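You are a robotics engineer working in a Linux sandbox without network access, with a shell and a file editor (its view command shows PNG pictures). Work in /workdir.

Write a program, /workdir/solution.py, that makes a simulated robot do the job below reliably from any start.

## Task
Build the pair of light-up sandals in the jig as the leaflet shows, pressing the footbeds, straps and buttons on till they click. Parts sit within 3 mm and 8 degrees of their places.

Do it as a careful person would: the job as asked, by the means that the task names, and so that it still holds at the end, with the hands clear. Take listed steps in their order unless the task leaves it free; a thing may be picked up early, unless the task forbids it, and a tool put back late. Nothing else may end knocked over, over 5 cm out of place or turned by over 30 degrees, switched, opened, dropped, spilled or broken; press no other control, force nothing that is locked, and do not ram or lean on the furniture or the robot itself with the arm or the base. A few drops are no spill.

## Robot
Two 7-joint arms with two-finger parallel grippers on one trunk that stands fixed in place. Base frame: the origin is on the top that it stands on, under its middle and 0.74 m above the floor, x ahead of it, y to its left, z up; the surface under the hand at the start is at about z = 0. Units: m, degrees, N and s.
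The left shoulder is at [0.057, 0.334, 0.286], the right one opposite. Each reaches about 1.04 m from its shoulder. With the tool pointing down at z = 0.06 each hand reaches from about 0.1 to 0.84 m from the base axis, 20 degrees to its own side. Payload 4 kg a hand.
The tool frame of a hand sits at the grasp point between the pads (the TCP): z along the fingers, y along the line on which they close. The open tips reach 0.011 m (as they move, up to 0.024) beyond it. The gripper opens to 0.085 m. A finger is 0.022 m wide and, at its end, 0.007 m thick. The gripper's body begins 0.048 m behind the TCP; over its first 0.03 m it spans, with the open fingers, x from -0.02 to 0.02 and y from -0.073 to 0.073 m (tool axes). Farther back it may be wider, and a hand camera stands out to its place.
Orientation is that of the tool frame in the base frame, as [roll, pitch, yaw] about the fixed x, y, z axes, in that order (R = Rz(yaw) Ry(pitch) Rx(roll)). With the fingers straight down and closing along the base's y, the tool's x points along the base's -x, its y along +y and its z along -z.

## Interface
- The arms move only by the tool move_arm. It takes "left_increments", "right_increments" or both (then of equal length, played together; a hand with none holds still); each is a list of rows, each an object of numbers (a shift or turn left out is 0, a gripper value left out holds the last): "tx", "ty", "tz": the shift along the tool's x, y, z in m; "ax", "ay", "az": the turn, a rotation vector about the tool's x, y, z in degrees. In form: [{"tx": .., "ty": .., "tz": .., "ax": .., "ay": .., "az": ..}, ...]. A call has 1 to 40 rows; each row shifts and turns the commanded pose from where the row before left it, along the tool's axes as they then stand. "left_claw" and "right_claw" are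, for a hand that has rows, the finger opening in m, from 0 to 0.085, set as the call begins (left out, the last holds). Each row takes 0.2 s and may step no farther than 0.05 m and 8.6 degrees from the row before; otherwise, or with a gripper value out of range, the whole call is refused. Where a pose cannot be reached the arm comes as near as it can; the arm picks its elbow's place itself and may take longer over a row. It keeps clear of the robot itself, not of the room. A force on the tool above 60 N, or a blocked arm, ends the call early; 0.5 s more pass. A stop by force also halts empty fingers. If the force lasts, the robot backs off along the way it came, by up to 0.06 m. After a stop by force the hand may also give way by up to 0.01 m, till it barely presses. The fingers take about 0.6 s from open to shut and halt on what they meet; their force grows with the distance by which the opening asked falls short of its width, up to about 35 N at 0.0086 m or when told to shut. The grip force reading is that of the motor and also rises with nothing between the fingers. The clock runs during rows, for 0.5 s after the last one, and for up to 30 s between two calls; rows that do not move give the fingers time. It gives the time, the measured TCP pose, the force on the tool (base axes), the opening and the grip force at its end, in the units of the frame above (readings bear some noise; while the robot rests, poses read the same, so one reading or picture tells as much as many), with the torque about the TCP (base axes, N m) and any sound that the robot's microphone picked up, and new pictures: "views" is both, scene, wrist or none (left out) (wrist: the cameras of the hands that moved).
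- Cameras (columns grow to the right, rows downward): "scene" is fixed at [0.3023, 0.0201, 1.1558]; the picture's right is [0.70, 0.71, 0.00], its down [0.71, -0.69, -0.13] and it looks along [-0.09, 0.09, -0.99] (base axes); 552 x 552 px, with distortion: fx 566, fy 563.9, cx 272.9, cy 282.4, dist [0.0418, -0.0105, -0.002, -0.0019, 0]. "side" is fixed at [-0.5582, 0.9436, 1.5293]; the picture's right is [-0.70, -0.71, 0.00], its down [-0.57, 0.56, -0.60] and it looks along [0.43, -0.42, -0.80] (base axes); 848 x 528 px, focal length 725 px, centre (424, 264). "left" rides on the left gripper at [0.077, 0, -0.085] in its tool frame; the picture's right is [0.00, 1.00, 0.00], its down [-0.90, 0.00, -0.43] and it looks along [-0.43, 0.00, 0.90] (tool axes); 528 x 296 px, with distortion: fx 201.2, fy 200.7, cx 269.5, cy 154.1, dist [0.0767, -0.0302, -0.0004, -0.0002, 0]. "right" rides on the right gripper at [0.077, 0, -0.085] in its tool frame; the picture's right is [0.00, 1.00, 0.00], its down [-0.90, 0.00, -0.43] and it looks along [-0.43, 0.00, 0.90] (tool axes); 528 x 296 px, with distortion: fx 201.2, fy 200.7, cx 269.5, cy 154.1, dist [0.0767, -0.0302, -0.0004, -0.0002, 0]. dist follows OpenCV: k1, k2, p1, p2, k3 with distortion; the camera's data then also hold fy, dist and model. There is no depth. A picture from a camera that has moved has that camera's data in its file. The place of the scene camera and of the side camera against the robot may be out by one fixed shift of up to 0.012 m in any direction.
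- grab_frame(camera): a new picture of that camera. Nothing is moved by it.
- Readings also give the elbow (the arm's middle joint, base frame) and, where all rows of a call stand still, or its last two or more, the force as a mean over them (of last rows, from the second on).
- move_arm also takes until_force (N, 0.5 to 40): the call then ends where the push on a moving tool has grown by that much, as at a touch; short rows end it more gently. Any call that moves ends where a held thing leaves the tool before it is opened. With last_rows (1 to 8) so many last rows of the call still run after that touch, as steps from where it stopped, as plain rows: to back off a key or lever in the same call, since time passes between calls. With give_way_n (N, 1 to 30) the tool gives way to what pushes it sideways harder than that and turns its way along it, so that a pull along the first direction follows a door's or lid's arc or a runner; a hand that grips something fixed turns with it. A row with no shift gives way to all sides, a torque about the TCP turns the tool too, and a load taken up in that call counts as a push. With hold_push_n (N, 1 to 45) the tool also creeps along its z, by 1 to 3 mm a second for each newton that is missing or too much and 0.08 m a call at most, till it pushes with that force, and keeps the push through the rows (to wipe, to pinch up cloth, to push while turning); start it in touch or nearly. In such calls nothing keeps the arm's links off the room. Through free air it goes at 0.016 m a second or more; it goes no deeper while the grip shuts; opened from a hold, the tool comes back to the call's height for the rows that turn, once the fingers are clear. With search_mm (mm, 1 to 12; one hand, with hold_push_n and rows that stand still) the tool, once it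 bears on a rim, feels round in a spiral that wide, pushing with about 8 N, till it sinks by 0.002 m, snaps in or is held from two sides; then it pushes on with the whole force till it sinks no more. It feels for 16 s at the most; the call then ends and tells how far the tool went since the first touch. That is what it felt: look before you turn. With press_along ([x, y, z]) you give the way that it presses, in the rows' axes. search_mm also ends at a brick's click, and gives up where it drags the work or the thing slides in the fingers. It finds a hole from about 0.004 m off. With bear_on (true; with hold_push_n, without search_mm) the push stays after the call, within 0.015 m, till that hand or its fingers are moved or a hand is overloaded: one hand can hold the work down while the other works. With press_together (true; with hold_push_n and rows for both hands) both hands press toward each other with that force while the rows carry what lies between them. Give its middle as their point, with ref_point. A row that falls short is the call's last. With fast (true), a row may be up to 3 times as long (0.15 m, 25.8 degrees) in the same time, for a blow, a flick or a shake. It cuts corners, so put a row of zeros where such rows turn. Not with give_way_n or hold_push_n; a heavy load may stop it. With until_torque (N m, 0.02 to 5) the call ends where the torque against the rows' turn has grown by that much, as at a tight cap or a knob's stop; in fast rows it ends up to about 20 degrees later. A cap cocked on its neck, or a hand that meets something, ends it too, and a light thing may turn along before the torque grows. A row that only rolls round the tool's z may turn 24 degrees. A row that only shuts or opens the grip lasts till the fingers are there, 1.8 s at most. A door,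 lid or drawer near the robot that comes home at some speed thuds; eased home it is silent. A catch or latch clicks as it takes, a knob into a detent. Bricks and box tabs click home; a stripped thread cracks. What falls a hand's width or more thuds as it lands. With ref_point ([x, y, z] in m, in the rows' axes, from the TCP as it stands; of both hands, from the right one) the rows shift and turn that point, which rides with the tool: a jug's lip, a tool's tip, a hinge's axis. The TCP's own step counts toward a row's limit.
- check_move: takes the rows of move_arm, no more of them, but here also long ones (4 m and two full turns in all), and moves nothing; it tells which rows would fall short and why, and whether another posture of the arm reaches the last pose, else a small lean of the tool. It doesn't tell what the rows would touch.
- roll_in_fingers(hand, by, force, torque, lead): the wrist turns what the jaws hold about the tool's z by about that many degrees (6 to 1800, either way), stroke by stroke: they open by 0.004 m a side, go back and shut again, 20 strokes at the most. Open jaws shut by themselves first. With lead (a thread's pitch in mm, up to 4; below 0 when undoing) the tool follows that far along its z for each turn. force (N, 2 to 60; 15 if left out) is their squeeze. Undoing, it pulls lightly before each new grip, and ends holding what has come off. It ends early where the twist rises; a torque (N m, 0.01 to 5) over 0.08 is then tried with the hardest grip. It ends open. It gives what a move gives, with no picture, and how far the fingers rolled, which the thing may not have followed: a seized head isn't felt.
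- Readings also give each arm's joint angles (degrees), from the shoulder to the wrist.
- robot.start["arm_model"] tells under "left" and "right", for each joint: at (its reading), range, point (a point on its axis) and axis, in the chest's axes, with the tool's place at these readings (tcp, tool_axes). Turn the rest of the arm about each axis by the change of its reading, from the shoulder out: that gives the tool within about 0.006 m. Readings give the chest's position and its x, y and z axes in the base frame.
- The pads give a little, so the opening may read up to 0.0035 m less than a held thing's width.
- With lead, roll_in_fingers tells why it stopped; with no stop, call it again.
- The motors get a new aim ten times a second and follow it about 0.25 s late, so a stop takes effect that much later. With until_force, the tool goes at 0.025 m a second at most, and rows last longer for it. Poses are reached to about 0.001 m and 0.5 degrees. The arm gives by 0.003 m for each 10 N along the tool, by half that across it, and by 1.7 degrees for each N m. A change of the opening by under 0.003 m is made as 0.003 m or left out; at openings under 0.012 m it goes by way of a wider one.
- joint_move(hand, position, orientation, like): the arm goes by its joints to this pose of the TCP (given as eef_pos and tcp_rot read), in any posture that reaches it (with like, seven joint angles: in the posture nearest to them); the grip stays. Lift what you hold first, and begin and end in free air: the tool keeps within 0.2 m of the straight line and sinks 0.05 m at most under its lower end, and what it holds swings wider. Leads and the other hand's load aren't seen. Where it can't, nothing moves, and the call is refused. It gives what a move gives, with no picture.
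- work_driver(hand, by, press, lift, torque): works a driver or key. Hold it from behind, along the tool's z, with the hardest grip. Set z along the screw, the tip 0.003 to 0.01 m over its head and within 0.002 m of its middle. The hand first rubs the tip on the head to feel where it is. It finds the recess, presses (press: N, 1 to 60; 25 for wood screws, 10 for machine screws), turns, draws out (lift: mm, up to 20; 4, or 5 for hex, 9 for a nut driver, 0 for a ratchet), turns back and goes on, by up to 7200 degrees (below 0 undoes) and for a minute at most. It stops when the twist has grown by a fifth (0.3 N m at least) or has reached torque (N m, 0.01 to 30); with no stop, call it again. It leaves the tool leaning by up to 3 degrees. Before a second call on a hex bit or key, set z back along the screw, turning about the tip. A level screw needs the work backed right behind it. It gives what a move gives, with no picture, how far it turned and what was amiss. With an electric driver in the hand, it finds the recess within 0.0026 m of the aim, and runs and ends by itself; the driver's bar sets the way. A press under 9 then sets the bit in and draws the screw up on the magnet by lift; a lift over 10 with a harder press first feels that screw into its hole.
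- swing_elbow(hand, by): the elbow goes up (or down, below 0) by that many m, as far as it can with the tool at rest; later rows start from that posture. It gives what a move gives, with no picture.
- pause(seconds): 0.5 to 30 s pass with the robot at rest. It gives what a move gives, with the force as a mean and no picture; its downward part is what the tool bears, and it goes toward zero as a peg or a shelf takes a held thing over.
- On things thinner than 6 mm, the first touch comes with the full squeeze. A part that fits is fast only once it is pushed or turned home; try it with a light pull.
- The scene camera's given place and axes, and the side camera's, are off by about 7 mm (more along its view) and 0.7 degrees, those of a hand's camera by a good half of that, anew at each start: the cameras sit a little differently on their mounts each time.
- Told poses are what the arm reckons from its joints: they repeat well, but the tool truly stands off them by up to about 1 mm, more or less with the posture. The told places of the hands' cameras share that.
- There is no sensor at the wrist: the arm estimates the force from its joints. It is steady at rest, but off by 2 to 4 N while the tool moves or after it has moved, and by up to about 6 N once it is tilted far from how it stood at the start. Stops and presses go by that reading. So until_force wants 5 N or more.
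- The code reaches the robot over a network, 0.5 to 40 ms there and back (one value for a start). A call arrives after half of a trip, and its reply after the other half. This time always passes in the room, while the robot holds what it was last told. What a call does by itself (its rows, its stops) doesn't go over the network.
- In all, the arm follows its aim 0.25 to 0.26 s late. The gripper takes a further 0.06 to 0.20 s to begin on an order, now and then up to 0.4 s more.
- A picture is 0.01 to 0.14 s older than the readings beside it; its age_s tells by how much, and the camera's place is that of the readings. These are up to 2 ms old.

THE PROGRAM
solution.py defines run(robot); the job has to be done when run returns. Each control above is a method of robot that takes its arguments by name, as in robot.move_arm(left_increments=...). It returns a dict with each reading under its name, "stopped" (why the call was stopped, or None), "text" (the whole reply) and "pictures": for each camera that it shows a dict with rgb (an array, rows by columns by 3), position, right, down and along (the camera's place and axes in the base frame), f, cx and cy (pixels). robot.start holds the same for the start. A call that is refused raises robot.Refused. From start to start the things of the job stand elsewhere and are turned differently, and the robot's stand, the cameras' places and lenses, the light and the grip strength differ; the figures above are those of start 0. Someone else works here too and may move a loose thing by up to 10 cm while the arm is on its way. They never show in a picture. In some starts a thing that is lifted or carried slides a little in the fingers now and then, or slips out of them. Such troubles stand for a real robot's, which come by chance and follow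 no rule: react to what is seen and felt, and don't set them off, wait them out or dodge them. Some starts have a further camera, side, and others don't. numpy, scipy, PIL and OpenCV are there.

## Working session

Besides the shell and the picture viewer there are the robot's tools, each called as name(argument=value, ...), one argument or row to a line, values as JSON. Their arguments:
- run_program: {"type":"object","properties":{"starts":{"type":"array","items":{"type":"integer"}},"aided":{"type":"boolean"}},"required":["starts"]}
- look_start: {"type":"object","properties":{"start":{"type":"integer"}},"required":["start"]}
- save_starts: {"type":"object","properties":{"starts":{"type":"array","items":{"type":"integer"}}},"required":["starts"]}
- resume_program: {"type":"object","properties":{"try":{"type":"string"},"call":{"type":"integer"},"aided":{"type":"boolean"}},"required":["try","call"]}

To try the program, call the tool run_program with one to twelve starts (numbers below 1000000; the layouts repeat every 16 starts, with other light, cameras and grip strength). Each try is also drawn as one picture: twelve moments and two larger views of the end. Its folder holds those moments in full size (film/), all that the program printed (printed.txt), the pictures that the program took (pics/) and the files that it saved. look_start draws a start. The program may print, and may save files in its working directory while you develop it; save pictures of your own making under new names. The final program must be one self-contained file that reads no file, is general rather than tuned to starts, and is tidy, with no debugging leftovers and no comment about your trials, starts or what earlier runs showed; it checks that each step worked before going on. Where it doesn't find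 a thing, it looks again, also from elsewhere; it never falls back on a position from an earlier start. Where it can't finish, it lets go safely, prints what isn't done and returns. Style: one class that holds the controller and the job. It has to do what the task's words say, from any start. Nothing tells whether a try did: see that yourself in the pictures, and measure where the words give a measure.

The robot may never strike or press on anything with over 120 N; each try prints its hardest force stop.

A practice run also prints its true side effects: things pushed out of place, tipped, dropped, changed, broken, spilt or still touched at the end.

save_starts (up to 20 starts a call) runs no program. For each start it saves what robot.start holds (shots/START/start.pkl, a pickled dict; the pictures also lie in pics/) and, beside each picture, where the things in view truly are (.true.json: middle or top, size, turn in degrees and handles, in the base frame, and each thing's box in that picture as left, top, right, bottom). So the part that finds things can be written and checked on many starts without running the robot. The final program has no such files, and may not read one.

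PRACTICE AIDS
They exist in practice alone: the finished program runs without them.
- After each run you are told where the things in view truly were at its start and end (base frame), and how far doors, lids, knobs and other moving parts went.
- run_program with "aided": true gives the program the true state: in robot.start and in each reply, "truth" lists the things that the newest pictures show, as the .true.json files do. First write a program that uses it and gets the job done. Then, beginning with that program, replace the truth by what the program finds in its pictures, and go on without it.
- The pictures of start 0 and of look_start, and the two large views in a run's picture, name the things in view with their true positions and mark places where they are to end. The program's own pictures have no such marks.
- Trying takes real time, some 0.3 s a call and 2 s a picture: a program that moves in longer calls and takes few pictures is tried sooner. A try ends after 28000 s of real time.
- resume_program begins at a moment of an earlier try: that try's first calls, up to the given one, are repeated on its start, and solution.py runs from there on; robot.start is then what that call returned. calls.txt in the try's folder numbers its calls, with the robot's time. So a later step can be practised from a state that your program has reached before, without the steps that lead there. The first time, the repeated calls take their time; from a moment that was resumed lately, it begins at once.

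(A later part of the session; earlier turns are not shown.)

```bash
cd /workdir && cat src/1_head.py src/2_class.py src/3_motion.py
```

```text
"""Builds the pair of light-up sandals in the jig, in the order of the leaflet.

Poses are 4x4 matrices in metres; the parts' models are written in millimetres. The jig's and the
parts' frames have x to the wearer's right, y toward the toes and z up from their underside.
"""
import itertools
import math

import cv2
import numpy as np
from scipy.interpolate import CubicSpline
from scipy.spatial import ConvexHull, cKDTree
from scipy.spatial.transform import Rotation

SIDES = ("left", "right")
X, Y, Z = np.eye(3)
STEPS = ("{} outsole", "light module", "arch shank", "ball cushion", "{} footbed", "toe strap", "instep strap",
         "heel strap", "round button", "flower button")
OPEN = 0.085
STIFFNESS = 2500.0  # N/m along the tool
PAD_STIFFNESS = 25000.0
TRAVEL_FLOOR = 0.105  # above everything on the bench and in the jig
LIFT = 0.11
MARGIN = 0.003  # between each open finger and the part
LEAST_STROKE = 0.0032  # of the fingers
SQUEEZE = 0.011  # by which the opening asked for falls short of the part
LEANS = (-38, 56)  # how far the hand can lean with its finger tips at the bench
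CAMERA = np.array([[0.0, -0.9028, -0.43, 0.0768], [1.0, 0.0, 0.0, 0.0], [0.0, -0.43, 0.9028, -0.0845], [0, 0, 0, 1]])

# Hue and half its range in degrees, least saturation.
PAINTS = {"red": (2, 9, 0.5), "orange": (17, 14, 0.55), "yellow": (46, 11, 0.5), "green": (124, 22, 0.35),
          "teal": (181, 16, 0.45), "blue": (232, 26, 0.3), "pink": (339, 14, 0.3), "brown": (31, 9, 0.4)}
LABELS = ["none", "dark", "light", "hidden", *PAINTS]
HIDDEN = LABELS.index("hidden")
TINTS = np.float32([0 * Z, Z, 0 * Z, 0 * Z] + [(math.cos(math.radians(hue)), math.sin(math.radians(hue)), 0)
                                               for hue, _, _ in PAINTS.values()])
# The range of hues and the least saturation by which parts are first noticed, and the score that they must reach.
FAMILIES = {"brown": (23, 40, 0.33, 0.55), "warm": (205, 27, 0.18, 0.38), "yellow": (38, 70, 0.35, 0.4),
            "green": (95, 155, 0.2, 0.3), "teal": (165, 200, 0.35, 0.5), "dark": (0, 0, 0, 0.62)}

SOLE = np.array([
    (3.0, -87.7), (15.2, -83.9), (25.2, -75.1), (30.5, -63.1), (31.3, -50.3), (31.0, -38.1), (30.6, -26.1),
    (31.8, -12.6), (32.3, 0.2), (33.9, 12.1), (38.3, 25.8), (38.9, 39.0), (39.0, 51.2), (35.9, 63.3), (28.2, 73.7),
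    (18.0, 81.0), (6.3, 85.6), (-6.0, 87.6), (-18.5, 87.4), (-29.9, 81.8), (-36.7, 70.2), (-39.1, 56.7), (-39.2, 44.2),
    (-39.0, 30.7), (-36.9, 20.0), (-32.9, 7.3), (-32.4, -8.0), (-29.8, -20.1), (-27.7, -30.7), (-30.8, -41.9),
    (-31.4, -54.1), (-29.7, -66.9), (-21.7, -79.1), (-9.8, -86.3), (3.0, -87.7)])
NEST_X = {"left": -53.36, "right": 53.36}
NEST_FLOOR, JIG_TOP, JIG_HALF = 10.6, 15.0, (110.0, 105.0)
SOLE_TOP, BED_FLOOR = 17.9, 14.0
LEAFLET_TILT = 60


# ---------------------------------------------------------------- geometry

def turn(axis, degrees):
    return Rotation.from_rotvec(np.multiply.outer(np.radians(degrees), axis)).as_matrix()


def frame(place=(0, 0, 0), rot=None, yaw=0.0):
    pose = np.eye(4)
    pose[:3, :3], pose[:3, 3] = turn(Z, yaw) if rot is None else rot, place
    return pose


def nudge(delta):
    return frame(delta[:3], Rotation.from_rotvec(delta[3:]).as_matrix())


def twist(pose):
    return np.r_[pose[:3, 3], Rotation.from_matrix(pose[:3, :3]).as_rotvec()]


def inv(pose):
    return np.linalg.inv(pose)


def raised(pose, by):
    return frame(by * Z) @ pose


def backed(tool, height):
    """The tool's pose at this height on its way in or out: along its own axis near the work, upright beyond that."""
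    back = min(height / -tool[2, 2], 0.06)
    return raised(tool @ frame(-back * Z), height + back * tool[2, 2])


def carry(pose, points):
    return points @ pose[:3, :3].T + pose[:3, 3]


def twins(kind, pose):
    """All the poses in which a part of this kind lies as it does in the given one."""
    return [pose @ frame(yaw=yaw) for yaw in range(0, 360, kind["period"])]


def heading(pose):
    return math.degrees(math.atan2(pose[1, 0], pose[0, 0]))


def down(yaw, lean=0.0):
    """Tool pointing down with its camera looking along yaw; leaning forward lifts the camera."""
    return turn(Z, yaw) @ np.diag([-1.0, 1.0, -1.0]) @ turn(Y, lean)


def wrap(degrees, period=360.0):
    return (degrees + period / 2) % period - period / 2


def length(v):
    return np.sqrt(np.einsum("...i,...i", v, v))


def unit(v):
    return v / np.maximum(length(v), 1e-12)[..., None]


def segment_distance(points, a, b):
    t = np.clip(((points - a) * np.subtract(b, a)).sum(-1) / (np.subtract(b, a) ** 2).sum(-1), 0, 1)
    return length(points - a - t[..., None] * np.subtract(b, a))


def best_of(results):
    return max(results, key=lambda result: result[0])


def middle_of(image):
    moments = cv2.moments(image)
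    return np.array([moments["m10"], moments["m01"]]) / moments["m00"]


def tip_reach(opening):
    """How far the finger tips stand beyond the TCP at this opening."""
    return np.sqrt(0.0575 ** 2 - (opening / 2 - 0.0055) ** 2) - 0.0333


def tip_height(tool, width):
    """Height of the lowest point of the round finger tips as they straddle something of this width."""
    corners = itertools.product((-0.0063, 0.0063), np.multiply((-1, 1), width / 2 + MARGIN + 0.008), [tip_reach(width)])
    return carry(tool, np.array(list(corners)) - 0.0047 * Z)[:, 2].min() - 0.0047


def middle(kind, pose):
    return carry(pose, kind["middle"])


def is_small(kind):
    return np.ptp(kind["model"]["dots"]) < 0.045


def on_bench(pose):
    return pose[2, 2] > 0.9999 and abs(pose[2, 3]) < 0.001


def landing(kind, grip, width, share=1.0):
    """The best way to put down a part in this grip, within a share of the leans: its cost, pose and fall.

    A small part rights itself from a fair tilt, though a fall may topple it; a tall one topples at a slight tilt."""
    wanted = math.degrees(math.atan2(grip[0, 2], -grip[2, 2]))
    roll = math.degrees(math.asin(grip[1, 2].clip(-0.57, 0.57)))
    options, spares = [], (0, 14, 28) if is_small(kind) else (0,)
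    for spare in spares:
        lean = np.clip(wanted - np.clip(wanted, -spare, spare), *np.multiply(LEANS, share))
        rest = frame(rot=down(0) @ turn(X, -roll) @ turn(Y, lean)) @ grip
        rest = frame([*-middle(kind, rest)[:2], -carry(rest, kind["corners"])[:, 2].min()]) @ rest
        tilt, fall = abs(wanted - lean), max(-tip_height(rest @ inv(grip), width), 0)
        topples = kind["middle"][2] > 0.02 and tilt > 7
        options.append((tilt / 12 - min(tilt, spares[-1]) / 18 + fall / 0.003 + 4 * topples, rest, fall))
    return min(options, key=lambda option: option[0])


def rolled(kind, pose, degrees=180):
    """The part's pose after a turn about its long axis; by default it is overturned."""
    return pose @ frame(kind["middle"], turn(Y, degrees)) @ frame(-kind["middle"])


def depth_in(kind, points):
    """How deep these points, given in the part's frame, lie within its convex hull."""
    return -(points @ kind["facets"][:, :3].T + kind["facets"][:, 3]).max(1)


def toppled(kind, pose):
    """The nearest pose to this one in which the part would rest on level ground."""
    normals, centre = kind["facets"][:, :3], middle(kind, pose)
    feet = kind["middle"] - normals * (kind["facets"] @ [*kind["middle"], 1])[:, None]
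    normals = normals[depth_in(kind, feet) > -1e-5] @ pose[:3, :3].T
    rot = Rotation.align_vectors([-Z], [normals[normals[:, 2].argmin()]])[0].as_matrix()
    return frame(centre, rot) @ frame(-centre) @ pose


# ---------------------------------------------------------------- models

def circle(radius, count=24):
    angle = np.arange(count) * 2 * np.pi / count
    return np.c_[np.cos(angle), np.sin(angle)] * np.reshape(radius, (-1, 1))


def oblong(width, depth, corner=0.0):
    """Counter-clockwise outline of a rectangle with round corners."""
    angle = np.radians(np.add.outer([0, 90, 180, 270], [0, 30, 60, 90] if corner else [45]).ravel())
    signs = np.repeat([[1, 1], [-1, 1], [-1, -1], [1, -1]], len(angle) // 4, axis=0)
    return signs * (np.array([width, depth]) / 2 - corner) + corner * np.c_[np.cos(angle), np.sin(angle)]


def grown(outline, by):
    sides = unit(np.roll(outline, -1, 0) - outline)
    along = unit(sides + np.roll(sides, 1, 0))
    return outline + by * np.c_[along[:, 1], -along[:, 0]] / (along * sides).sum(1, keepdims=True)


def level(outline, z):
    return np.c_[outline, np.full(len(outline), z)]


def skin(rings, labels):
    """Faces between successive counter-clockwise rings; labels is broadcast over (ring, corner)."""
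    rings = np.array(rings)
    turned = np.roll(rings, -1, axis=1)
    quads = np.stack([rings[:-1], turned[:-1], turned[1:], rings[1:]], 2)
    codes = np.vectorize(LABELS.index)(np.broadcast_to(labels, quads.shape[:2]))
    return quads.reshape(-1, 4, 3), codes.ravel()


def prism(outline, low, high, label, bevel=0.0, spine=None):
    """Upright prism; its ends are fanned out from the spine, by default from the middle."""
    spine = np.tile(outline.mean(0), (len(outline), 1)) if spine is None else spine
    rings = [level(spine, low), level(outline, low), level(outline, high - bevel)]
    rings += [level(grown(outline, -bevel), high)] if bevel else []
    return skin(rings + [level(spine, high)], label)


def shape(solids, rims=()):
    """A model: solids with labelled faces, and rims that have the darker side on their left."""
    quads, labels = (np.concatenate(column) for column in zip(*solids))
    keys = [tuple(corner) for corner in np.round(quads.reshape(-1, 3) * 1000).astype(int)]
    ends = [keys[i - i % 4 + (i + 1) % 4] for i in range(len(keys))]
    owner = {pair: i // 4 for i, pair in enumerate(zip(keys, ends))}
    adjoining = np.array([owner.get(pair, i // 4) for i, pair in enumerate(zip(ends, keys))]).reshape(-1, 4)
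    lines = np.concatenate([np.stack([rim, np.roll(rim, -1, 0)], 1) for rim in rims] + [np.zeros((0, 2, 3))])
    edges = np.concatenate([np.stack([quads, np.roll(quads, -1, 1)], 2).reshape(-1, 2, 3), lines])
    dots = (edges[:, :1] + np.linspace(0, 1, 12)[:, None] * np.diff(edges, axis=1)).reshape(-1, 3)
    dots = dots[np.unique(np.round(dots / 2.5), axis=0, return_index=True)[1]]
    return dict(quads=quads / 1000, labels=labels, adjoining=adjoining, rims=lines / 1000, dots=dots / 1000)


def squashed(model, grip, share):
    """The model as it looks in this grip when the fingers have squeezed it to a share of its width."""
    squeeze = inv(grip) @ np.diag([1, share, 1, 1]) @ grip
    return dict(model, **{key: carry(squeeze, model[key]) for key in ("quads", "rims", "dots")})


def sole_outline(side, by=0.0):
    points = CubicSpline(np.arange(len(SOLE)), SOLE, bc_type="periodic")(np.arange(0, len(SOLE) - 1, 0.5))
    points = grown(points, by)
    return points if side == "right" else points[::-1] * [-1, 1]


def sole_spine(outline):
    return np.c_[np.zeros(len(outline)), outline[:, 1].clip(-55, 50)]


def jig_shape():
    solids = []
    for side, x in NEST_X.items():
        rim = sole_outline(side, 0.64)
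        rings = [level(grown(rim, 8), JIG_TOP), level(rim, JIG_TOP), level(rim, NEST_FLOOR),
                 level(sole_spine(rim), NEST_FLOOR)]
        solids.append(skin(np.array(rings) + [x, 0, 0], [["dark"], ["dark"], ["light"]]))
    plate = np.stack(np.meshgrid(np.linspace(-1, 1, 60), np.linspace(-1, 1, 60)), -1).reshape(-1, 2)
    plate = level(plate[abs(plate).max(1) > 0.9] * JIG_HALF, JIG_TOP)
    lugs = [level(oblong(16, 24, 6) + [x, -85], 10) for x in (-118, 118)]
    return dict(shape(solids), dots=np.vstack([plate, *lugs]) / 1000,
                plate=shape([prism(oblong(*np.multiply(JIG_HALF, 2), 6), 0, JIG_TOP, "dark")]))


def pockets():
    """Outlines of the light's, the shank's and the cushion's pocket."""
    return [oblong(21.4, 28.4, 3) + [0, -56.6], oblong(13.3, 39.4, 3) + [0, -11.1], circle(17.77, 32) + [0, 41.5]]


def outsole_shape(side, filled=0):
    """The outsole's rims, without those of the pockets that are filled."""
    slots = [oblong(13.6, 4.6) + [0, -83.2]]
    for x, y, span in ((34.14, 39.4, 17.6), (27.1, -3.0, 17.6), (26.7, -53.6, 13.6)):
        slots += [oblong(4.6, span) + [sign * x, y] for sign in (-1, 1)]
    rims = [level(pocket, BED_FLOOR) for pocket in pockets()[filled:]] + [level(slot, SOLE_TOP) for slot in slots]
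    outline = sole_outline(side)
    return shape([prism(outline, 0, BED_FLOOR - 0.5, "hidden", spine=sole_spine(outline))],
                 rims + [level(outline[::-1], SOLE_TOP)])


def outsole_colours(side):
    """What shows of the outsole's brown layer: its underside and the floors of its pockets."""
    outline = sole_outline(side)
    return shape([skin([level(sole_spine(outline), 0), level(outline, 0)], "brown"),
                  *(prism(grown(pocket, -2), 9, 10, "brown") for pocket in pockets())])


def footbed_shape(side):
    outline = sole_outline(side, -9.45)
    return shape([prism(outline, 0, 9.65, "teal", 0.8, sole_spine(outline))])


def bow(half_span, foot, knee, crown, power):
    """Points and outward normals of an arch on two straight legs, from its right foot to its left."""
    angle = np.linspace(0, np.pi, 19)
    x, rise = np.sign(np.cos(angle)) * abs(np.cos(angle)) ** power, abs(np.sin(angle)) ** power
    points = np.vstack([[half_span, foot], np.c_[half_span * x, knee + (crown - knee) * rise], [-half_span, foot]])
    along = unit(np.gradient(points, axis=0))
    along[:2], along[-2:] = (0, 1), (0, -1)
    return points, np.c_[along[:, 1], -along[:, 0]]


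def band(path, outward, wide, widths, bead, body, trim):
    """A strap along a path, with a piping of radius `bead` on both edges."""
    angle = np.radians([-40, 0, 45, 90, 135, 180, 220])
    rings = []
    for point, out, width in zip(path, outward, widths):
        half = np.c_[bead * np.cos(angle), width / 2 - bead + bead * np.sin(angle)]
        half[[0, -1], 0] = 1.62, -1.62
        section = np.vstack([half, -half])
        rings.append(point + section[:, :1] * out + section[:, 1:] * wide)
    return skin([np.tile(path[0], (14, 1)), *rings, np.tile(path[-1], (14, 1))], ([trim] * 6 + [body]) * 2)


def arch_shape(half_span, crown, boss, stud, body, trim):
    points, outward = bow(half_span, 10.2, 17.2, crown, 0.85)
    widths = 19.2 + 4.7 * (points[:, 1] - 10.2) / (crown - 10.2)
    return shape([band(np.insert(points, 1, 0, 1), np.insert(outward, 1, 0, 1), Y, widths, 1.9, body, trim),
                  prism(circle(7.5, 16), crown, boss, body), prism(circle(3.05, 16), boss, stud, "light", 1.0),
                  *(prism(oblong(3.2, 15.9) + [x, 0], 0, 10.2, body) for x in (-half_span, half_span))])


def heel_shape():
    points, outward = bow(26.72, -18.8, -10.1, 17.0, 1.0)
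    legs = [oblong(3.2, 12.1) + [x, 12.75] for x in (-26.72, 26.72)] + [oblong(12.1, 3.2) + [0, -17]]
    return shape([band(level(-points, 37.6), level(outward, 0), Z, np.full(len(points), 20.2), 1.1, "orange", "blue"),
                  *(prism(leg, 0, 29.5, "orange") for leg in legs)])
< truncated lines 338-483 >
..., :3, :3] @ point
        return np.stack(points, 1), np.stack(axes, 1), moved @ arm["tool"]

    def postures(self, hand, tools, swivel, branch):
        """Joint angles for many tool poses, each with its elbow swivel and shoulder branch, and which exist."""
        def zyz(m, sign):
            return (np.arctan2(sign * m[:, 1, 2], sign * m[:, 0, 2]), sign * np.arccos(np.clip(m[:, 2, 2], -1, 1)),
                    np.arctan2(sign * m[:, 2, 1], -sign * m[:, 2, 0]))

        arm = self.arms[hand]
        upper, fore, wrist = arm["links"]
        span = tools[:, :3, 3] - wrist * tools[:, :3, 2] - arm["shoulder"]
        for _ in range(3):
            out, far = unit(span), np.clip(length(span), 0.15, upper + fore - 0.004)[:, None]
            ahead = (upper ** 2 - fore ** 2 + far ** 2) / (2 * far)
            above = unit(Z - out[:, 2:] * out)
            side = np.cos(swivel)[:, None] * above + np.sin(swivel)[:, None] * np.cross(out, above)
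            first = (ahead * out + np.sqrt(upper ** 2 - ahead ** 2) * side) / upper
            second = (far * out - upper * first) / fore
            hinge = unit(np.cross(first, second))
            frames = [np.stack([np.cross(hinge, link), hinge, link], 2) for link in (first, second)]
            hand_turn = frames[1].transpose(0, 2, 1) @ tools[:, :3, :3] @ arm["upright"].T
            q = arm["sign"] * np.stack([*zyz(frames[0], branch), np.arccos(np.clip((first * second).sum(1), -1, 1)),
                                        *zyz(hand_turn, 1)], 1)
            miss = (tools - self.chain(arm, q)[2])[:, :3, 3]
            span = span + miss
        return q, length(miss) < 0.003

    @staticmethod
    def nimbleness(q):
        """Roughly how many radians these postures are from one in which the arm loses a direction of motion."""
        shoulder, wrist = np.sin(q[..., 1]), np.sin(q[..., 5])
        return np.minimum.reduce([np.hypot(shoulder, 0.4 * np.cos(q[..., 2])), np.hypot(shoulder, wrist),
                                  np.hypot(wrist, 0.4 * np.cos(q[..., 4])), 0.7 * abs(q[..., 3])])

    # ------------------------------------------------------------ clearance

    def balls(self, hand, q, opening):
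        """The arm as balls: 6 on the upper arm, 5 on the forearm, then the hand with its camera and load."""
        joints, _, tools = self.chain(self.arms[hand], q)
        share = np.linspace(0, 1, 6)[:, None]
        upper = joints[:, 1:2] * (1 - share) + joints[:, 3:4] * share
        fore = joints[:, 3:4] * (1 - share[1:]) + joints[:, 5:6] * share[1:]
        body = [(0, side * y, z, r) for side in (-1, 1) for y, z, r in ((0.012, -0.045, 0.017), (0.002, -0.011, 0.011))]
        body += [(0, 0, -0.25, 0.042), (0, 0, -0.2, 0.044), (0, 0, -0.15, 0.044), (0, 0, -0.1, 0.04),
                 (0.082, 0, -0.096, 0.022), (0.055, 0, -0.115, 0.02), (-0.04, 0, -0.125, 0.028)]
        for side in (-1, 1):
            body += [(0.05, side * 0.022, -0.165, 0.028), (0, side * 0.05, -0.062, 0.024)]
        if self.held and self.held["hand"] == hand:
            dots = self.held["kind"]["model"]["dots"]
            body += [(*dot, 0.002) for dot in carry(self.held["grip"], dots[::len(dots) // 16 + 1])]
        body, opening = np.array(body), np.reshape(opening, (-1, 1, 1))
        centres = np.tile(body[:, :3], (len(q), 1, 1))
        centres[:, :4] += np.sign(body[:4, :3]) * Y * opening / 2 + Z * tip_reach(opening)
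        centres = centres @ tools[:, :3, :3].transpose(0, 2, 1) + tools[:, None, :3, 3]
        radii = np.r_[0.06, 0.05, 0.047, 0.047, 0.05, 0.062, 0.046, 0.044, 0.04, 0.04, 0.052, body[:, 3]]
        return np.concatenate([upper, fore, centres], 1), radii

    def room_gap(self, points, columns=SIDES):
        """Distance from the walls, the leaflet, the boxes behind it, the camera pole and the arms' columns."""
        across, ahead, z = np.moveaxis(carry(inv(self.jig), points), -1, 0)
        along, behind, _ = np.moveaxis(carry(inv(self.leaflet), points), -1, 0)
        before = carry(frame(rot=turn(X, -LEAFLET_TILT)), np.stack([along, behind, z], -1))[..., 2]
        leaflet = np.maximum.reduce([before - 0.008, abs(along) - 0.222, z - 0.275])
        gaps = [0.615 - across, 0.48 - ahead, leaflet, np.maximum(0.31 - ahead, z - 0.13),
                segment_distance(points, -0.05 * Z, 0.04 * Z) - 0.05,
                segment_distance(points, (-0.06, 0, 0.09), (0.05, 0, 0.09)) - 0.033,
                segment_distance(points, (0.016, 0, 0.1), (-0.2, 0, 0.9)) - 0.022]
        shoulders = [self.arms[hand]["shoulder"] for hand in columns]
        return np.minimum.reduce(gaps + [segment_distance(points, top * [1, 1, 0], top) - 0.048 for top in shoulders])

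    def clearance(self, hand, q, opening, floor):
        """Least distance of each posture from the room, a level floor, itself and the other arm at rest."""
        centres, radii = self.balls(hand, q, opening)
        other = self.other(hand)
        gaps = np.c_[self.room_gap(centres[:, :9], [other]), self.room_gap(centres[:, 9:])]
        others, other_radii = self.resting[other]
        gaps = np.minimum.reduce([gaps, centres[..., 2] - floor,
                                  (length(centres[:, :, None] - others[0]) - other_radii).min(2) - 0.005])
        own = length(centres[:, 10:, None] - centres[:, None, :3]) - radii[:3]
        gaps[:, 10:] = np.minimum(gaps[:, 10:], own.min(2))
        return (gaps - radii)[:, 1:].min(1)

    def rank(self, hand, paths, opening, floor=-0.05):
        """For each path of tool poses: its cost, infinite if the arm can't follow it, and the posture to begin in."""
        paths, opening = np.array(paths), np.broadcast_to(opening, len(paths))
        swivels = np.radians([0, -12, 12, -26, 26, -42, 42, -60, 60])
        index, swivel, branch = (v.ravel() for v in np.meshgrid(np.arange(len(paths)), swivels, [1, -1]))
        cost, first, limits = 1.5 * swivel ** 2, None, self.arms[hand]["range"]
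        costs, starts = np.full(len(paths), np.inf), np.zeros((len(paths), 7))
        for step in range(paths.shape[1]):
            q, keep = self.postures(hand, paths[index, step], swivel, branch)
            first = q if first is None else first
            slack = np.degrees(np.minimum(q - limits[:, 0], limits[:, 1] - q))
            keep &= (slack.min(1) > 2) & (slack[:, ::2].min(1) > 8) & (abs(q - first).max(1) < 1.2)
            keep &= self.nimbleness(q) > 0.14
            gap = np.zeros(len(q))
            if keep.any():
                gap[keep] = self.clearance(hand, q[keep], opening[index[keep]], floor)
            keep &= gap > 0.006
            if not keep.any():
                return costs, starts
            cost = cost + 0.5 * (6 * np.exp(-gap.clip(0) / 0.01) + np.exp(-slack.min(1).clip(0) / 5)
                                 + 3 * np.exp(-self.nimbleness(q) / 0.12))
            index, swivel, branch, first, cost = (v[keep] for v in (index, swivel, branch, first, cost))
        cost = cost + 0.05 * abs(first - self.joints(hand)).sum(1)
        order = np.argsort(-cost)
        costs[index[order]], starts[index[order]] = cost[order], first[order]
        return costs, starts

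    def route(self, hand, goal, direct):
        """Postures that lead to the goal by straight joint moves through free air, or None."""
        arm, start, opening = self.arms[hand], self.joints(hand), self.opening(hand)
        ends = self.clearance(hand, np.array([start, goal]), opening, TRAVEL_FLOOR - 0.02)

        def free(a, b):
            q = np.linspace(a, b, int(abs(b - a).max() / 0.05) + 3)
            places, need = self.chain(arm, q)[2][:, :3, 3], np.full(len(q), 0.02)
            if (segment_distance(places, places[0], places[-1] + 1e-6).max() > 0.16
                    or places[:, 2].min() < places[[0, -1], 2].min() - 0.035
                    or self.nimbleness(q).min() < min(0.22, self.nimbleness(q[[0, -1]]).min() - 0.01)):
                return False
            for end, gap in zip((start, goal), ends):
                need = np.minimum(need, gap - 0.004 + 0.02 * abs(q - end)[:, :6].max(1))
            return (self.clearance(hand, q, opening, TRAVEL_FLOOR - 0.02) >= need).all()

        if direct and free(start, goal):
            return [goal]
        spread = np.array([0.5, 0.35, 0.4, 0.35, 0.3, 0.3, 0.6])
        heads, tails = [], []
        for attempt in range(800):
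            via = start + self.random.uniform() * (goal - start)
            via = np.clip(via + self.random.normal(0, spread) * min(0.15 + attempt / 100, 1.5),
                          arm["range"][:, 0] + 0.1, arm["range"][:, 1] - 0.1)
            if (self.nimbleness(via) < 0.25 or self.chain(arm, via[None])[2][0, 2, 2] > -0.5
                    or self.clearance(hand, via[None], opening, TRAVEL_FLOOR)[0] < 0.02):
                continue
            head, tail = free(start, via), free(via, goal)
            if head and tail:
                return [via, goal]
            if attempt > 40 and (head or tail):
                for far in (tails if head else heads)[-6:]:
                    if free(via, far):
                        return [via, far, goal] if head else [far, via, goal]
                (heads if head else tails).append(via)
        return None

    # ------------------------------------------------------------ moving

    @staticmethod
    def other(hand):
        return SIDES[1 - SIDES.index(hand)]

    def tool(self, hand):
        rot = Rotation.from_euler("xyz", self.reading[hand + "_tcp_rot"], degrees=True).as_matrix()
        return frame(self.reading[hand + "_eef_pos"], rot)

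    def joints(self, hand):
        return np.radians(self.reading[hand + "_joint angles"])

    def opening(self, hand):
        return min(max(self.reading[hand + "_gripper_width"], 0.0), OPEN)

    def note(self, *words):
        print(f"[{self.reading['time']:.0f} s]", *words)

    def arrive(self, hand, pose):
        """Take in the end of a move to this pose; gives the reason if it was stopped, raises if the load is gone."""
        self.aim[hand] = self.tool(hand) if self.reading["stopped"] else pose
        self.clicked |= any(sound in str(self.reading.get("heard")) for sound in ("snap", "click"))
        if self.held and not self.clicked:
            self.feel_load()
            if "left the tool" in str(self.reading["stopped"]):
                raise RuntimeError("it has slid in the fingers")
        return self.reading["stopped"]

    def travel(self, hand, tool, posture):
        """Go through free air to a tool pose in the given posture; tells whether the arm got there."""
        if self.active not in (None, hand):
            self.park(self.active)
        self.active = hand
        for attempt in range(2):
            way = self.route(hand, posture, direct=attempt == 0)
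            if way is None:
                break
            try:
                for q, pose in zip(way, [*self.chain(self.arms[hand], np.array(way))[2][:-1], tool]):
                    self.reading = self.robot.joint_move(
                        hand=hand, position=pose[:3, 3].tolist(), like=np.degrees(q).tolist(),
                        orientation=Rotation.from_matrix(pose[:3, :3]).as_euler("xyz", degrees=True).tolist())
                    if self.arrive(hand, pose):
                        raise RuntimeError("the arm was stopped on its way: " + self.reading["stopped"])
                return True
            except self.robot.Refused:
                continue
        return False

    def reach(self, hands, paths, extra=0.0, floor=-0.05, openings=None):
        """Travel to the start of the cheapest path that one of the hands can follow; gives hand and path or None."""
        options = []
        for hand, more in zip(hands, np.broadcast_to(extra, (len(hands), len(paths)))):
            costs, starts = self.rank(hand, paths, self.opening(hand) if openings is None else openings, floor)
            costs = costs + more + 0.4 * (hand != self.active)
            options += [(costs[i], hand, i, starts[i]) for i in np.flatnonzero(np.isfinite(costs))]
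        for _, hand, index, posture in sorted(options, key=lambda option: option[0])[:12]:
            if openings is not None and self.clearance(hand, posture[None], self.opening(hand), floor)[0] < 0.01:
                self.move(hand, claw=min(openings[index], self.opening(hand)), rest=3)
            if self.travel(hand, paths[index][0], posture):
                return hand, index
        return None

    def park(self, hand):
        """Hold the hand high in front of its own column, out of the other arm's way."""
        base = self.arms[hand]["shoulder"] * [1, 1, 0]
        spots = [[frame(base + turn(Z, bearing) @ [ahead, 0, height], down(bearing + 180, lean))]
                 for ahead, height, lean in ((0.385, 0.66, 50), (0.27, 0.45, 0)) for bearing in (0, -20, 20)]
        self.reach([hand], spots, extra=2 * np.arange(len(spots)))
        self.resting[hand] = self.balls(hand, self.joints(hand)[None], OPEN)
        self.active = None

    def play(self, hand, poses, claw=None, **how):
        """Take the commanded pose through these poses, one row each; gives the reason if the call was stopped."""
        rows = []
        for last, pose in zip([self.aim[hand], *poses], poses):
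            step = twist(inv(last) @ pose)
            rows.append(dict(zip(("tx", "ty", "tz", "ax", "ay", "az"), [*step[:3], *np.degrees(step[3:])])))
        how[hand + "_increments"] = [{key: float(value) for key, value in row.items()} for row in rows]
        if claw is not None:
            how[hand + "_claw"] = float(np.clip(claw, 0, OPEN))
        self.reading = self.robot.move_arm(**how)
        return self.arrive(hand, poses[-1])

    def move(self, hand, goal=None, step=0.02, rest=0, **how):
        """Take the commanded pose to the goal along a straight line, then stand still for `rest` rows."""
        start = self.aim[hand]
        way = np.zeros(6) if goal is None else twist(inv(start) @ goal)
        count = min(math.ceil(max(length(way[:3]) / step, length(way[3:]) / 0.1, 1)), 40 - rest)
        poses = [start @ nudge(way * (k + 1) / count) for k in range(count)]
        return self.play(hand, poses + poses[-1:] * rest, **how)

    def lag(self, hand):
        """How far the tool is held up above its commanded pose."""
        return (self.tool(hand) - self.aim[hand])[2, 3]

    def sink(self, hand, goal):
        """Go down to the goal in small steps, steering by the readings; tells whether nothing held the tool up."""
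        height = (self.aim[hand] - goal)[2, 3]
        count = max(round(height / 0.0016), 1)
        for _ in range(count):
            miss = twist(inv(self.tool(hand)) @ goal) * [1, 1, 0, 0, 0, 1]
            self.move(hand, raised(self.aim[hand] @ nudge(0.6 * miss.clip(-0.005, 0.005)), -height / count))
            if self.lag(hand) > 0.0019:
                return False
        return True
```

```bash
cd /workdir && sed -n 330,431p src/1_head.py; cat src/2_class.py; sed -n 1,25p src/3_motion.py
```

```text
                  *(prism(oblong(3.2, 15.9) + [x, 0], 0, 10.2, body) for x in (-half_span, half_span))])


def heel_shape():
    points, outward = bow(26.72, -18.8, -10.1, 17.0, 1.0)
    legs = [oblong(3.2, 12.1) + [x, 12.75] for x in (-26.72, 26.72)] + [oblong(12.1, 3.2) + [0, -17]]
    return shape([band(level(-points, 37.6), level(outward, 0), Z, np.full(len(points), 20.2), 1.1, "orange", "blue"),
                  *(prism(leg, 0, 29.5, "orange") for leg in legs)])


def light_shape():
    marks = [circle(6.5), oblong(9, 3.4) + [0, 10.1], oblong(9, 3.4) - [0, 10.1]]
    return shape([prism(oblong(20, 27, 3.1), 0, 8.55, "green", 0.7), prism(circle(6.5), 8.55, 8.7, "light")],
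                 [level(mark[::-1], 8.7) for mark in marks])


def flower_shape():
    angle = np.radians(wrap(np.arange(48) * 7.5, 60))
    petals = circle(6.35 * np.cos(angle) + np.sqrt(4.66 ** 2 - (6.35 * np.sin(angle)) ** 2), 48)
    return shape([prism(petals, 5.3, 9.5, "yellow"), prism(circle(7.5), 0, 5.3, "yellow"),
                  prism(circle(3.5), 9.5, 10, "light")])


def leaflet_print():
    """How dark the leaflet's print is, against its mean, in squares of 5 mm from its lower left corner."""
    sheet = np.zeros((60, 84), np.float32)
    for row, column in itertools.product(range(3), range(4)):
        ink = 1.6 if (row, column) in ((2, 0), (0, 2), (0, 3)) else 1
        cv2.ellipse(sheet, (11 + 21 * column, round(7.6 + 17.6 * row)), (8, 5), 0, 0, 360, ink, -1)
    sheet[2:15, 67:81], sheet[54:58, 2:62] = 1.6, 0.6
    return sheet - sheet.mean()


def finger_shape(opening):
    """The two pads in the tool's frame, with the links behind them."""
    half, tip = 500 * opening + 0.35, 1000 * tip_reach(opening) - 0.9
    solids = []
    for sign in (-1, 1):
        inner, outer = sorted([sign * half, sign * (half + 7.7)])
        quads, labels = prism(oblong(21.9, 37, 4.7) + [0, tip - 18.5], inner, outer, "dark")
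        solids += [(quads[..., [0, 2, 1]] * [1, -1, 1], labels),
                   prism(oblong(28, 40) + [0, sign * (half + 20)], -70, tip - 33, "hidden"),
                   prism(oblong(18, 14) + [0, sign * (half + 12)], -40, tip - 14, "hidden")]
    return shape(solids)


def part_kinds():
    """What the program knows of each kind of part, by name.

    seat: its (y, z) on the outsole. entry, inside: how far above its seat it first meets the sandal, and is surely
    past the rim. period: the turn after which it looks the same. grip: where the finger tips are while they fit it.
    handles: the middles of the faces by which it can be fetched. force: how hard it is pushed home in the grip; inlays
    get no push. top: (y, z) and opening of the finger tips to press on it or, for an inlay, on it and its rim."""
    def kind(model, family, seat, heights, period, grips, force, top, **more):
        grips = [(np.array(grip[:3]) / 1000, grip[3] / 1000, grip[4]) for grip in grips]
        paints = [LABELS[label] for label in set(model["labels"]) if LABELS[label] in PAINTS]
        hull = ConvexHull(model["quads"].reshape(-1, 3))
        return dict(model=model, colours=model, family=family, paints=paints, period=period, facets=hull.equations,
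                    corners=hull.points[hull.vertices], middle=(hull.min_bound + hull.max_bound) / 2,
                    seat=np.array([0, *seat]) / 1000, entry=heights[0] / 1000, inside=heights[1] / 1000, grip=grips[0],
                    handles=grips[1:], force=force, clicks=force > 10, top=np.array(top) / 1000) | more

    def slab(outline, height, paint, bevel):
        return shape([prism(outline, 0, height, paint, bevel)])

    def arch(half_span, crown, boss, stud, body, trim, y):
        grips = [(0, 0, crown - 10.8, 23.8, 0), (0, 0, crown - 2.8, 23.8, 0), (0, 0, 18, 2 * half_span + 3.2, 90),
                 *((x, 0, 9, 3.6, 90) for x in (-half_span, half_span))]
        model = arch_shape(half_span, crown, boss, stud, body, trim)
        return kind(model, "warm", (y, 7.9), (10, 5.5), 180, grips, 26, (0, stud, 0))

    heel_wall = [(*(turn(Z, angle) @ [0, -26, 37] + 10 * Y), 5.5, angle) for angle in range(-60, 61, 30)]
    kinds = {
        "light module": kind(light_shape(), "green", (-56.6, 5), (9, 6), 180,
                             [(0, 4, 4, 20, 90), *((0, y, 4.3, 20, 90) for y in (0, -9, 9)),
                              *((x, 0, 4.3, 27, 0) for x in (0, -6, 6))], 0, (0, 9, 15)),
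        "arch shank": kind(slab(oblong(12, 38, 2.7), 8.6, "dark", 1.4), "dark", (-11.1, 5), (9, 6), 180,
                           [(0, 0, 4, 12, 90), (0, 0, 4.3, 38, 0), *((0, y, 4.3, 12, 90) for y in (0, -12, 12))],
                           0, (0, 9, 0), reversible=True),
        "ball cushion": kind(slab(circle(17, 32), 8.6, "pink", 1.3), "warm", (41.5, 5), (9, 6), 30,
                             [(0, 0, 4, 34, 90), (0, 0, 4.3, 34, 90)], 0, (0, 9, 26), reversible=True),
        "toe strap": arch(34.15, 41.9, 44.3, 48.6, "orange", "blue", 39.4),
        "instep strap": arch(27.15, 52.8, 55.4, 59.5, "blue", "orange", -3),
        "heel strap": kind(heel_shape(), "warm", (-66.3, 7.9), (10, 3), 360,
                           [(0, 10, 28, 56.7, 90), (0, 11, 33, 56.7, 90), *heel_wall], 26, (4, 47.7, 45)),
        "round button": kind(slab(circle(7.8), 10.4, "red", 0.6), "warm", (-3, 63.3), (4.1, 1.1), 30,
                             [(0, 0, 3, 15.6, 90), (0, 0, 5.2, 15.6, 90)], 26, (0, 10.4, 0), stud="instep strap"),
        "flower button": kind(flower_shape(), "yellow", (39.4, 52.2), (4.3, 1.3), 60,
                              [(0, 0, 3, 20.3, 0), (0, 0, 7.4, 20.3, 0), (0, 0, 7.4, 22, 90)],
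                              26, (0, 10, 0), stud="toe strap")}
    for side in SIDES:
        kinds[side + " outsole"] = kind(
            outsole_shape(side), "brown", (0, 0), (JIG_TOP - NEST_FLOOR, 1.4), 360,
            [(0, -3, 8, 65.5, 90), (0, -3, 11, 65.5, 90), *((x, -11, 16, 25.5, 90) for x in (-19.5, 19.5))],
            4, (-3, SOLE_TOP, 52), paints=["brown"], colours=outsole_colours(side))
        kinds[side + " footbed"] = kind(
            footbed_shape(side), "teal", (0, BED_FLOOR), (SOLE_TOP - BED_FLOOR, 0.9), 360,
            [(0, -5, 4.8, 47, 90), (0, -5, 4.8, 47, 90), (0, 40, 4.8, 59, 90), (0, -50, 4.8, 44, 90)],
            26, (-5, 9.65, 0))
    return {name: dict(kind, name=name) for name, kind in kinds.items()}


class Cobbler:
    def __init__(self, robot):
        self.robot = robot
        self.troubles = (RuntimeError, ArithmeticError, ValueError, robot.Refused)
        self.reading = robot.start
        self.random = np.random.default_rng(0)
        self.held = None
        self.straddle = OPEN
        self.clicked = False
        self.active = None
        self.arms = {hand: self.read_arm(hand) for hand in SIDES}
        self.aim = {hand: self.tool(hand) for hand in SIDES}
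        self.resting = {hand: self.balls(hand, self.joints(hand)[None], OPEN) for hand in SIDES}
        self.mount = {hand: inv(self.aim[hand]) @ self.told_camera(robot.start["pictures"][hand]) for hand in SIDES}
        self.kinds = part_kinds()
        self.jig_model = jig_shape()
        self.jig = None
        self.leaflet = None
        self.loose = []
        self.sandals = {side: {} for side in SIDES}
        self.cells = np.array([(x, y, 0) for x in np.arange(-0.6, 0.61, 0.03) for y in np.arange(-0.33, 0.31, 0.03)])
        self.unseen = np.where((abs(self.cells[:, 0]) < 0.58) & (abs(self.cells[:, 1]) < 0.26), 1.0, 0.1)
        self.interest = np.ones(len(self.cells))
        self.last_place = None
        self.fallen = False
        self.doubted = 0 * Z  # the way up in which a part has turned out not to lie
        self.shunned = []
        self.hindrance = None
        self.daring = 0.0  # how much the choice of a hold is left to chance

    # ------------------------------------------------------------ kinematics

    def read_arm(self, hand):
        model = self.robot.start["arm_model"][hand]
        chest = np.array(self.robot.start["chest position"])
        arm = dict(at=np.radians(model["at"]), range=np.radians(model["range"]), point=model["point"] + chest,
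                   axis=unit(np.array(model["axis"])), tool=frame(model["tcp"] + chest, self.tool(hand)[:3, :3]))
        arm["range"][2] = -1.4, 1.4  # beyond this the shoulder passes its singular posture
        joints, axes, tool = (v[0] for v in self.chain(arm, np.zeros((1, 7))))
        return dict(arm, upright=tool[:3, :3], sign=np.sign([axes[i, 2 - i % 2] for i in range(7)]),
                    shoulder=np.array([*joints[0, :2], joints[1, 2]]),
                    links=np.diff([*joints[[1, 3, 5], 2], tool[2, 3]]))

    @staticmethod
    def chain(arm, q):
        """Places and axes of the joints, and the tool's pose, for many postures."""
        moved, points, axes = np.tile(np.eye(4), (len(q), 1, 1)), [], []
        for i, (point, axis) in enumerate(zip(arm["point"], arm["axis"])):
            points.append(moved[:, :3, :3] @ point + moved[:, :3, 3])
            axes.append(moved[:, :3, :3] @ axis)
            moved[:, :3, :3] = moved[:, :3, :3] @ turn(axis, np.degrees(q[:, i] - arm["at"][i]))
            moved[:, :3, 3] = points[-1] - moved[:, :3, :3] @ point
        return np.stack(points, 1), np.stack(axes, 1), moved @ arm["tool"]

    def postures(self, hand, tools, swivel, branch):
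```

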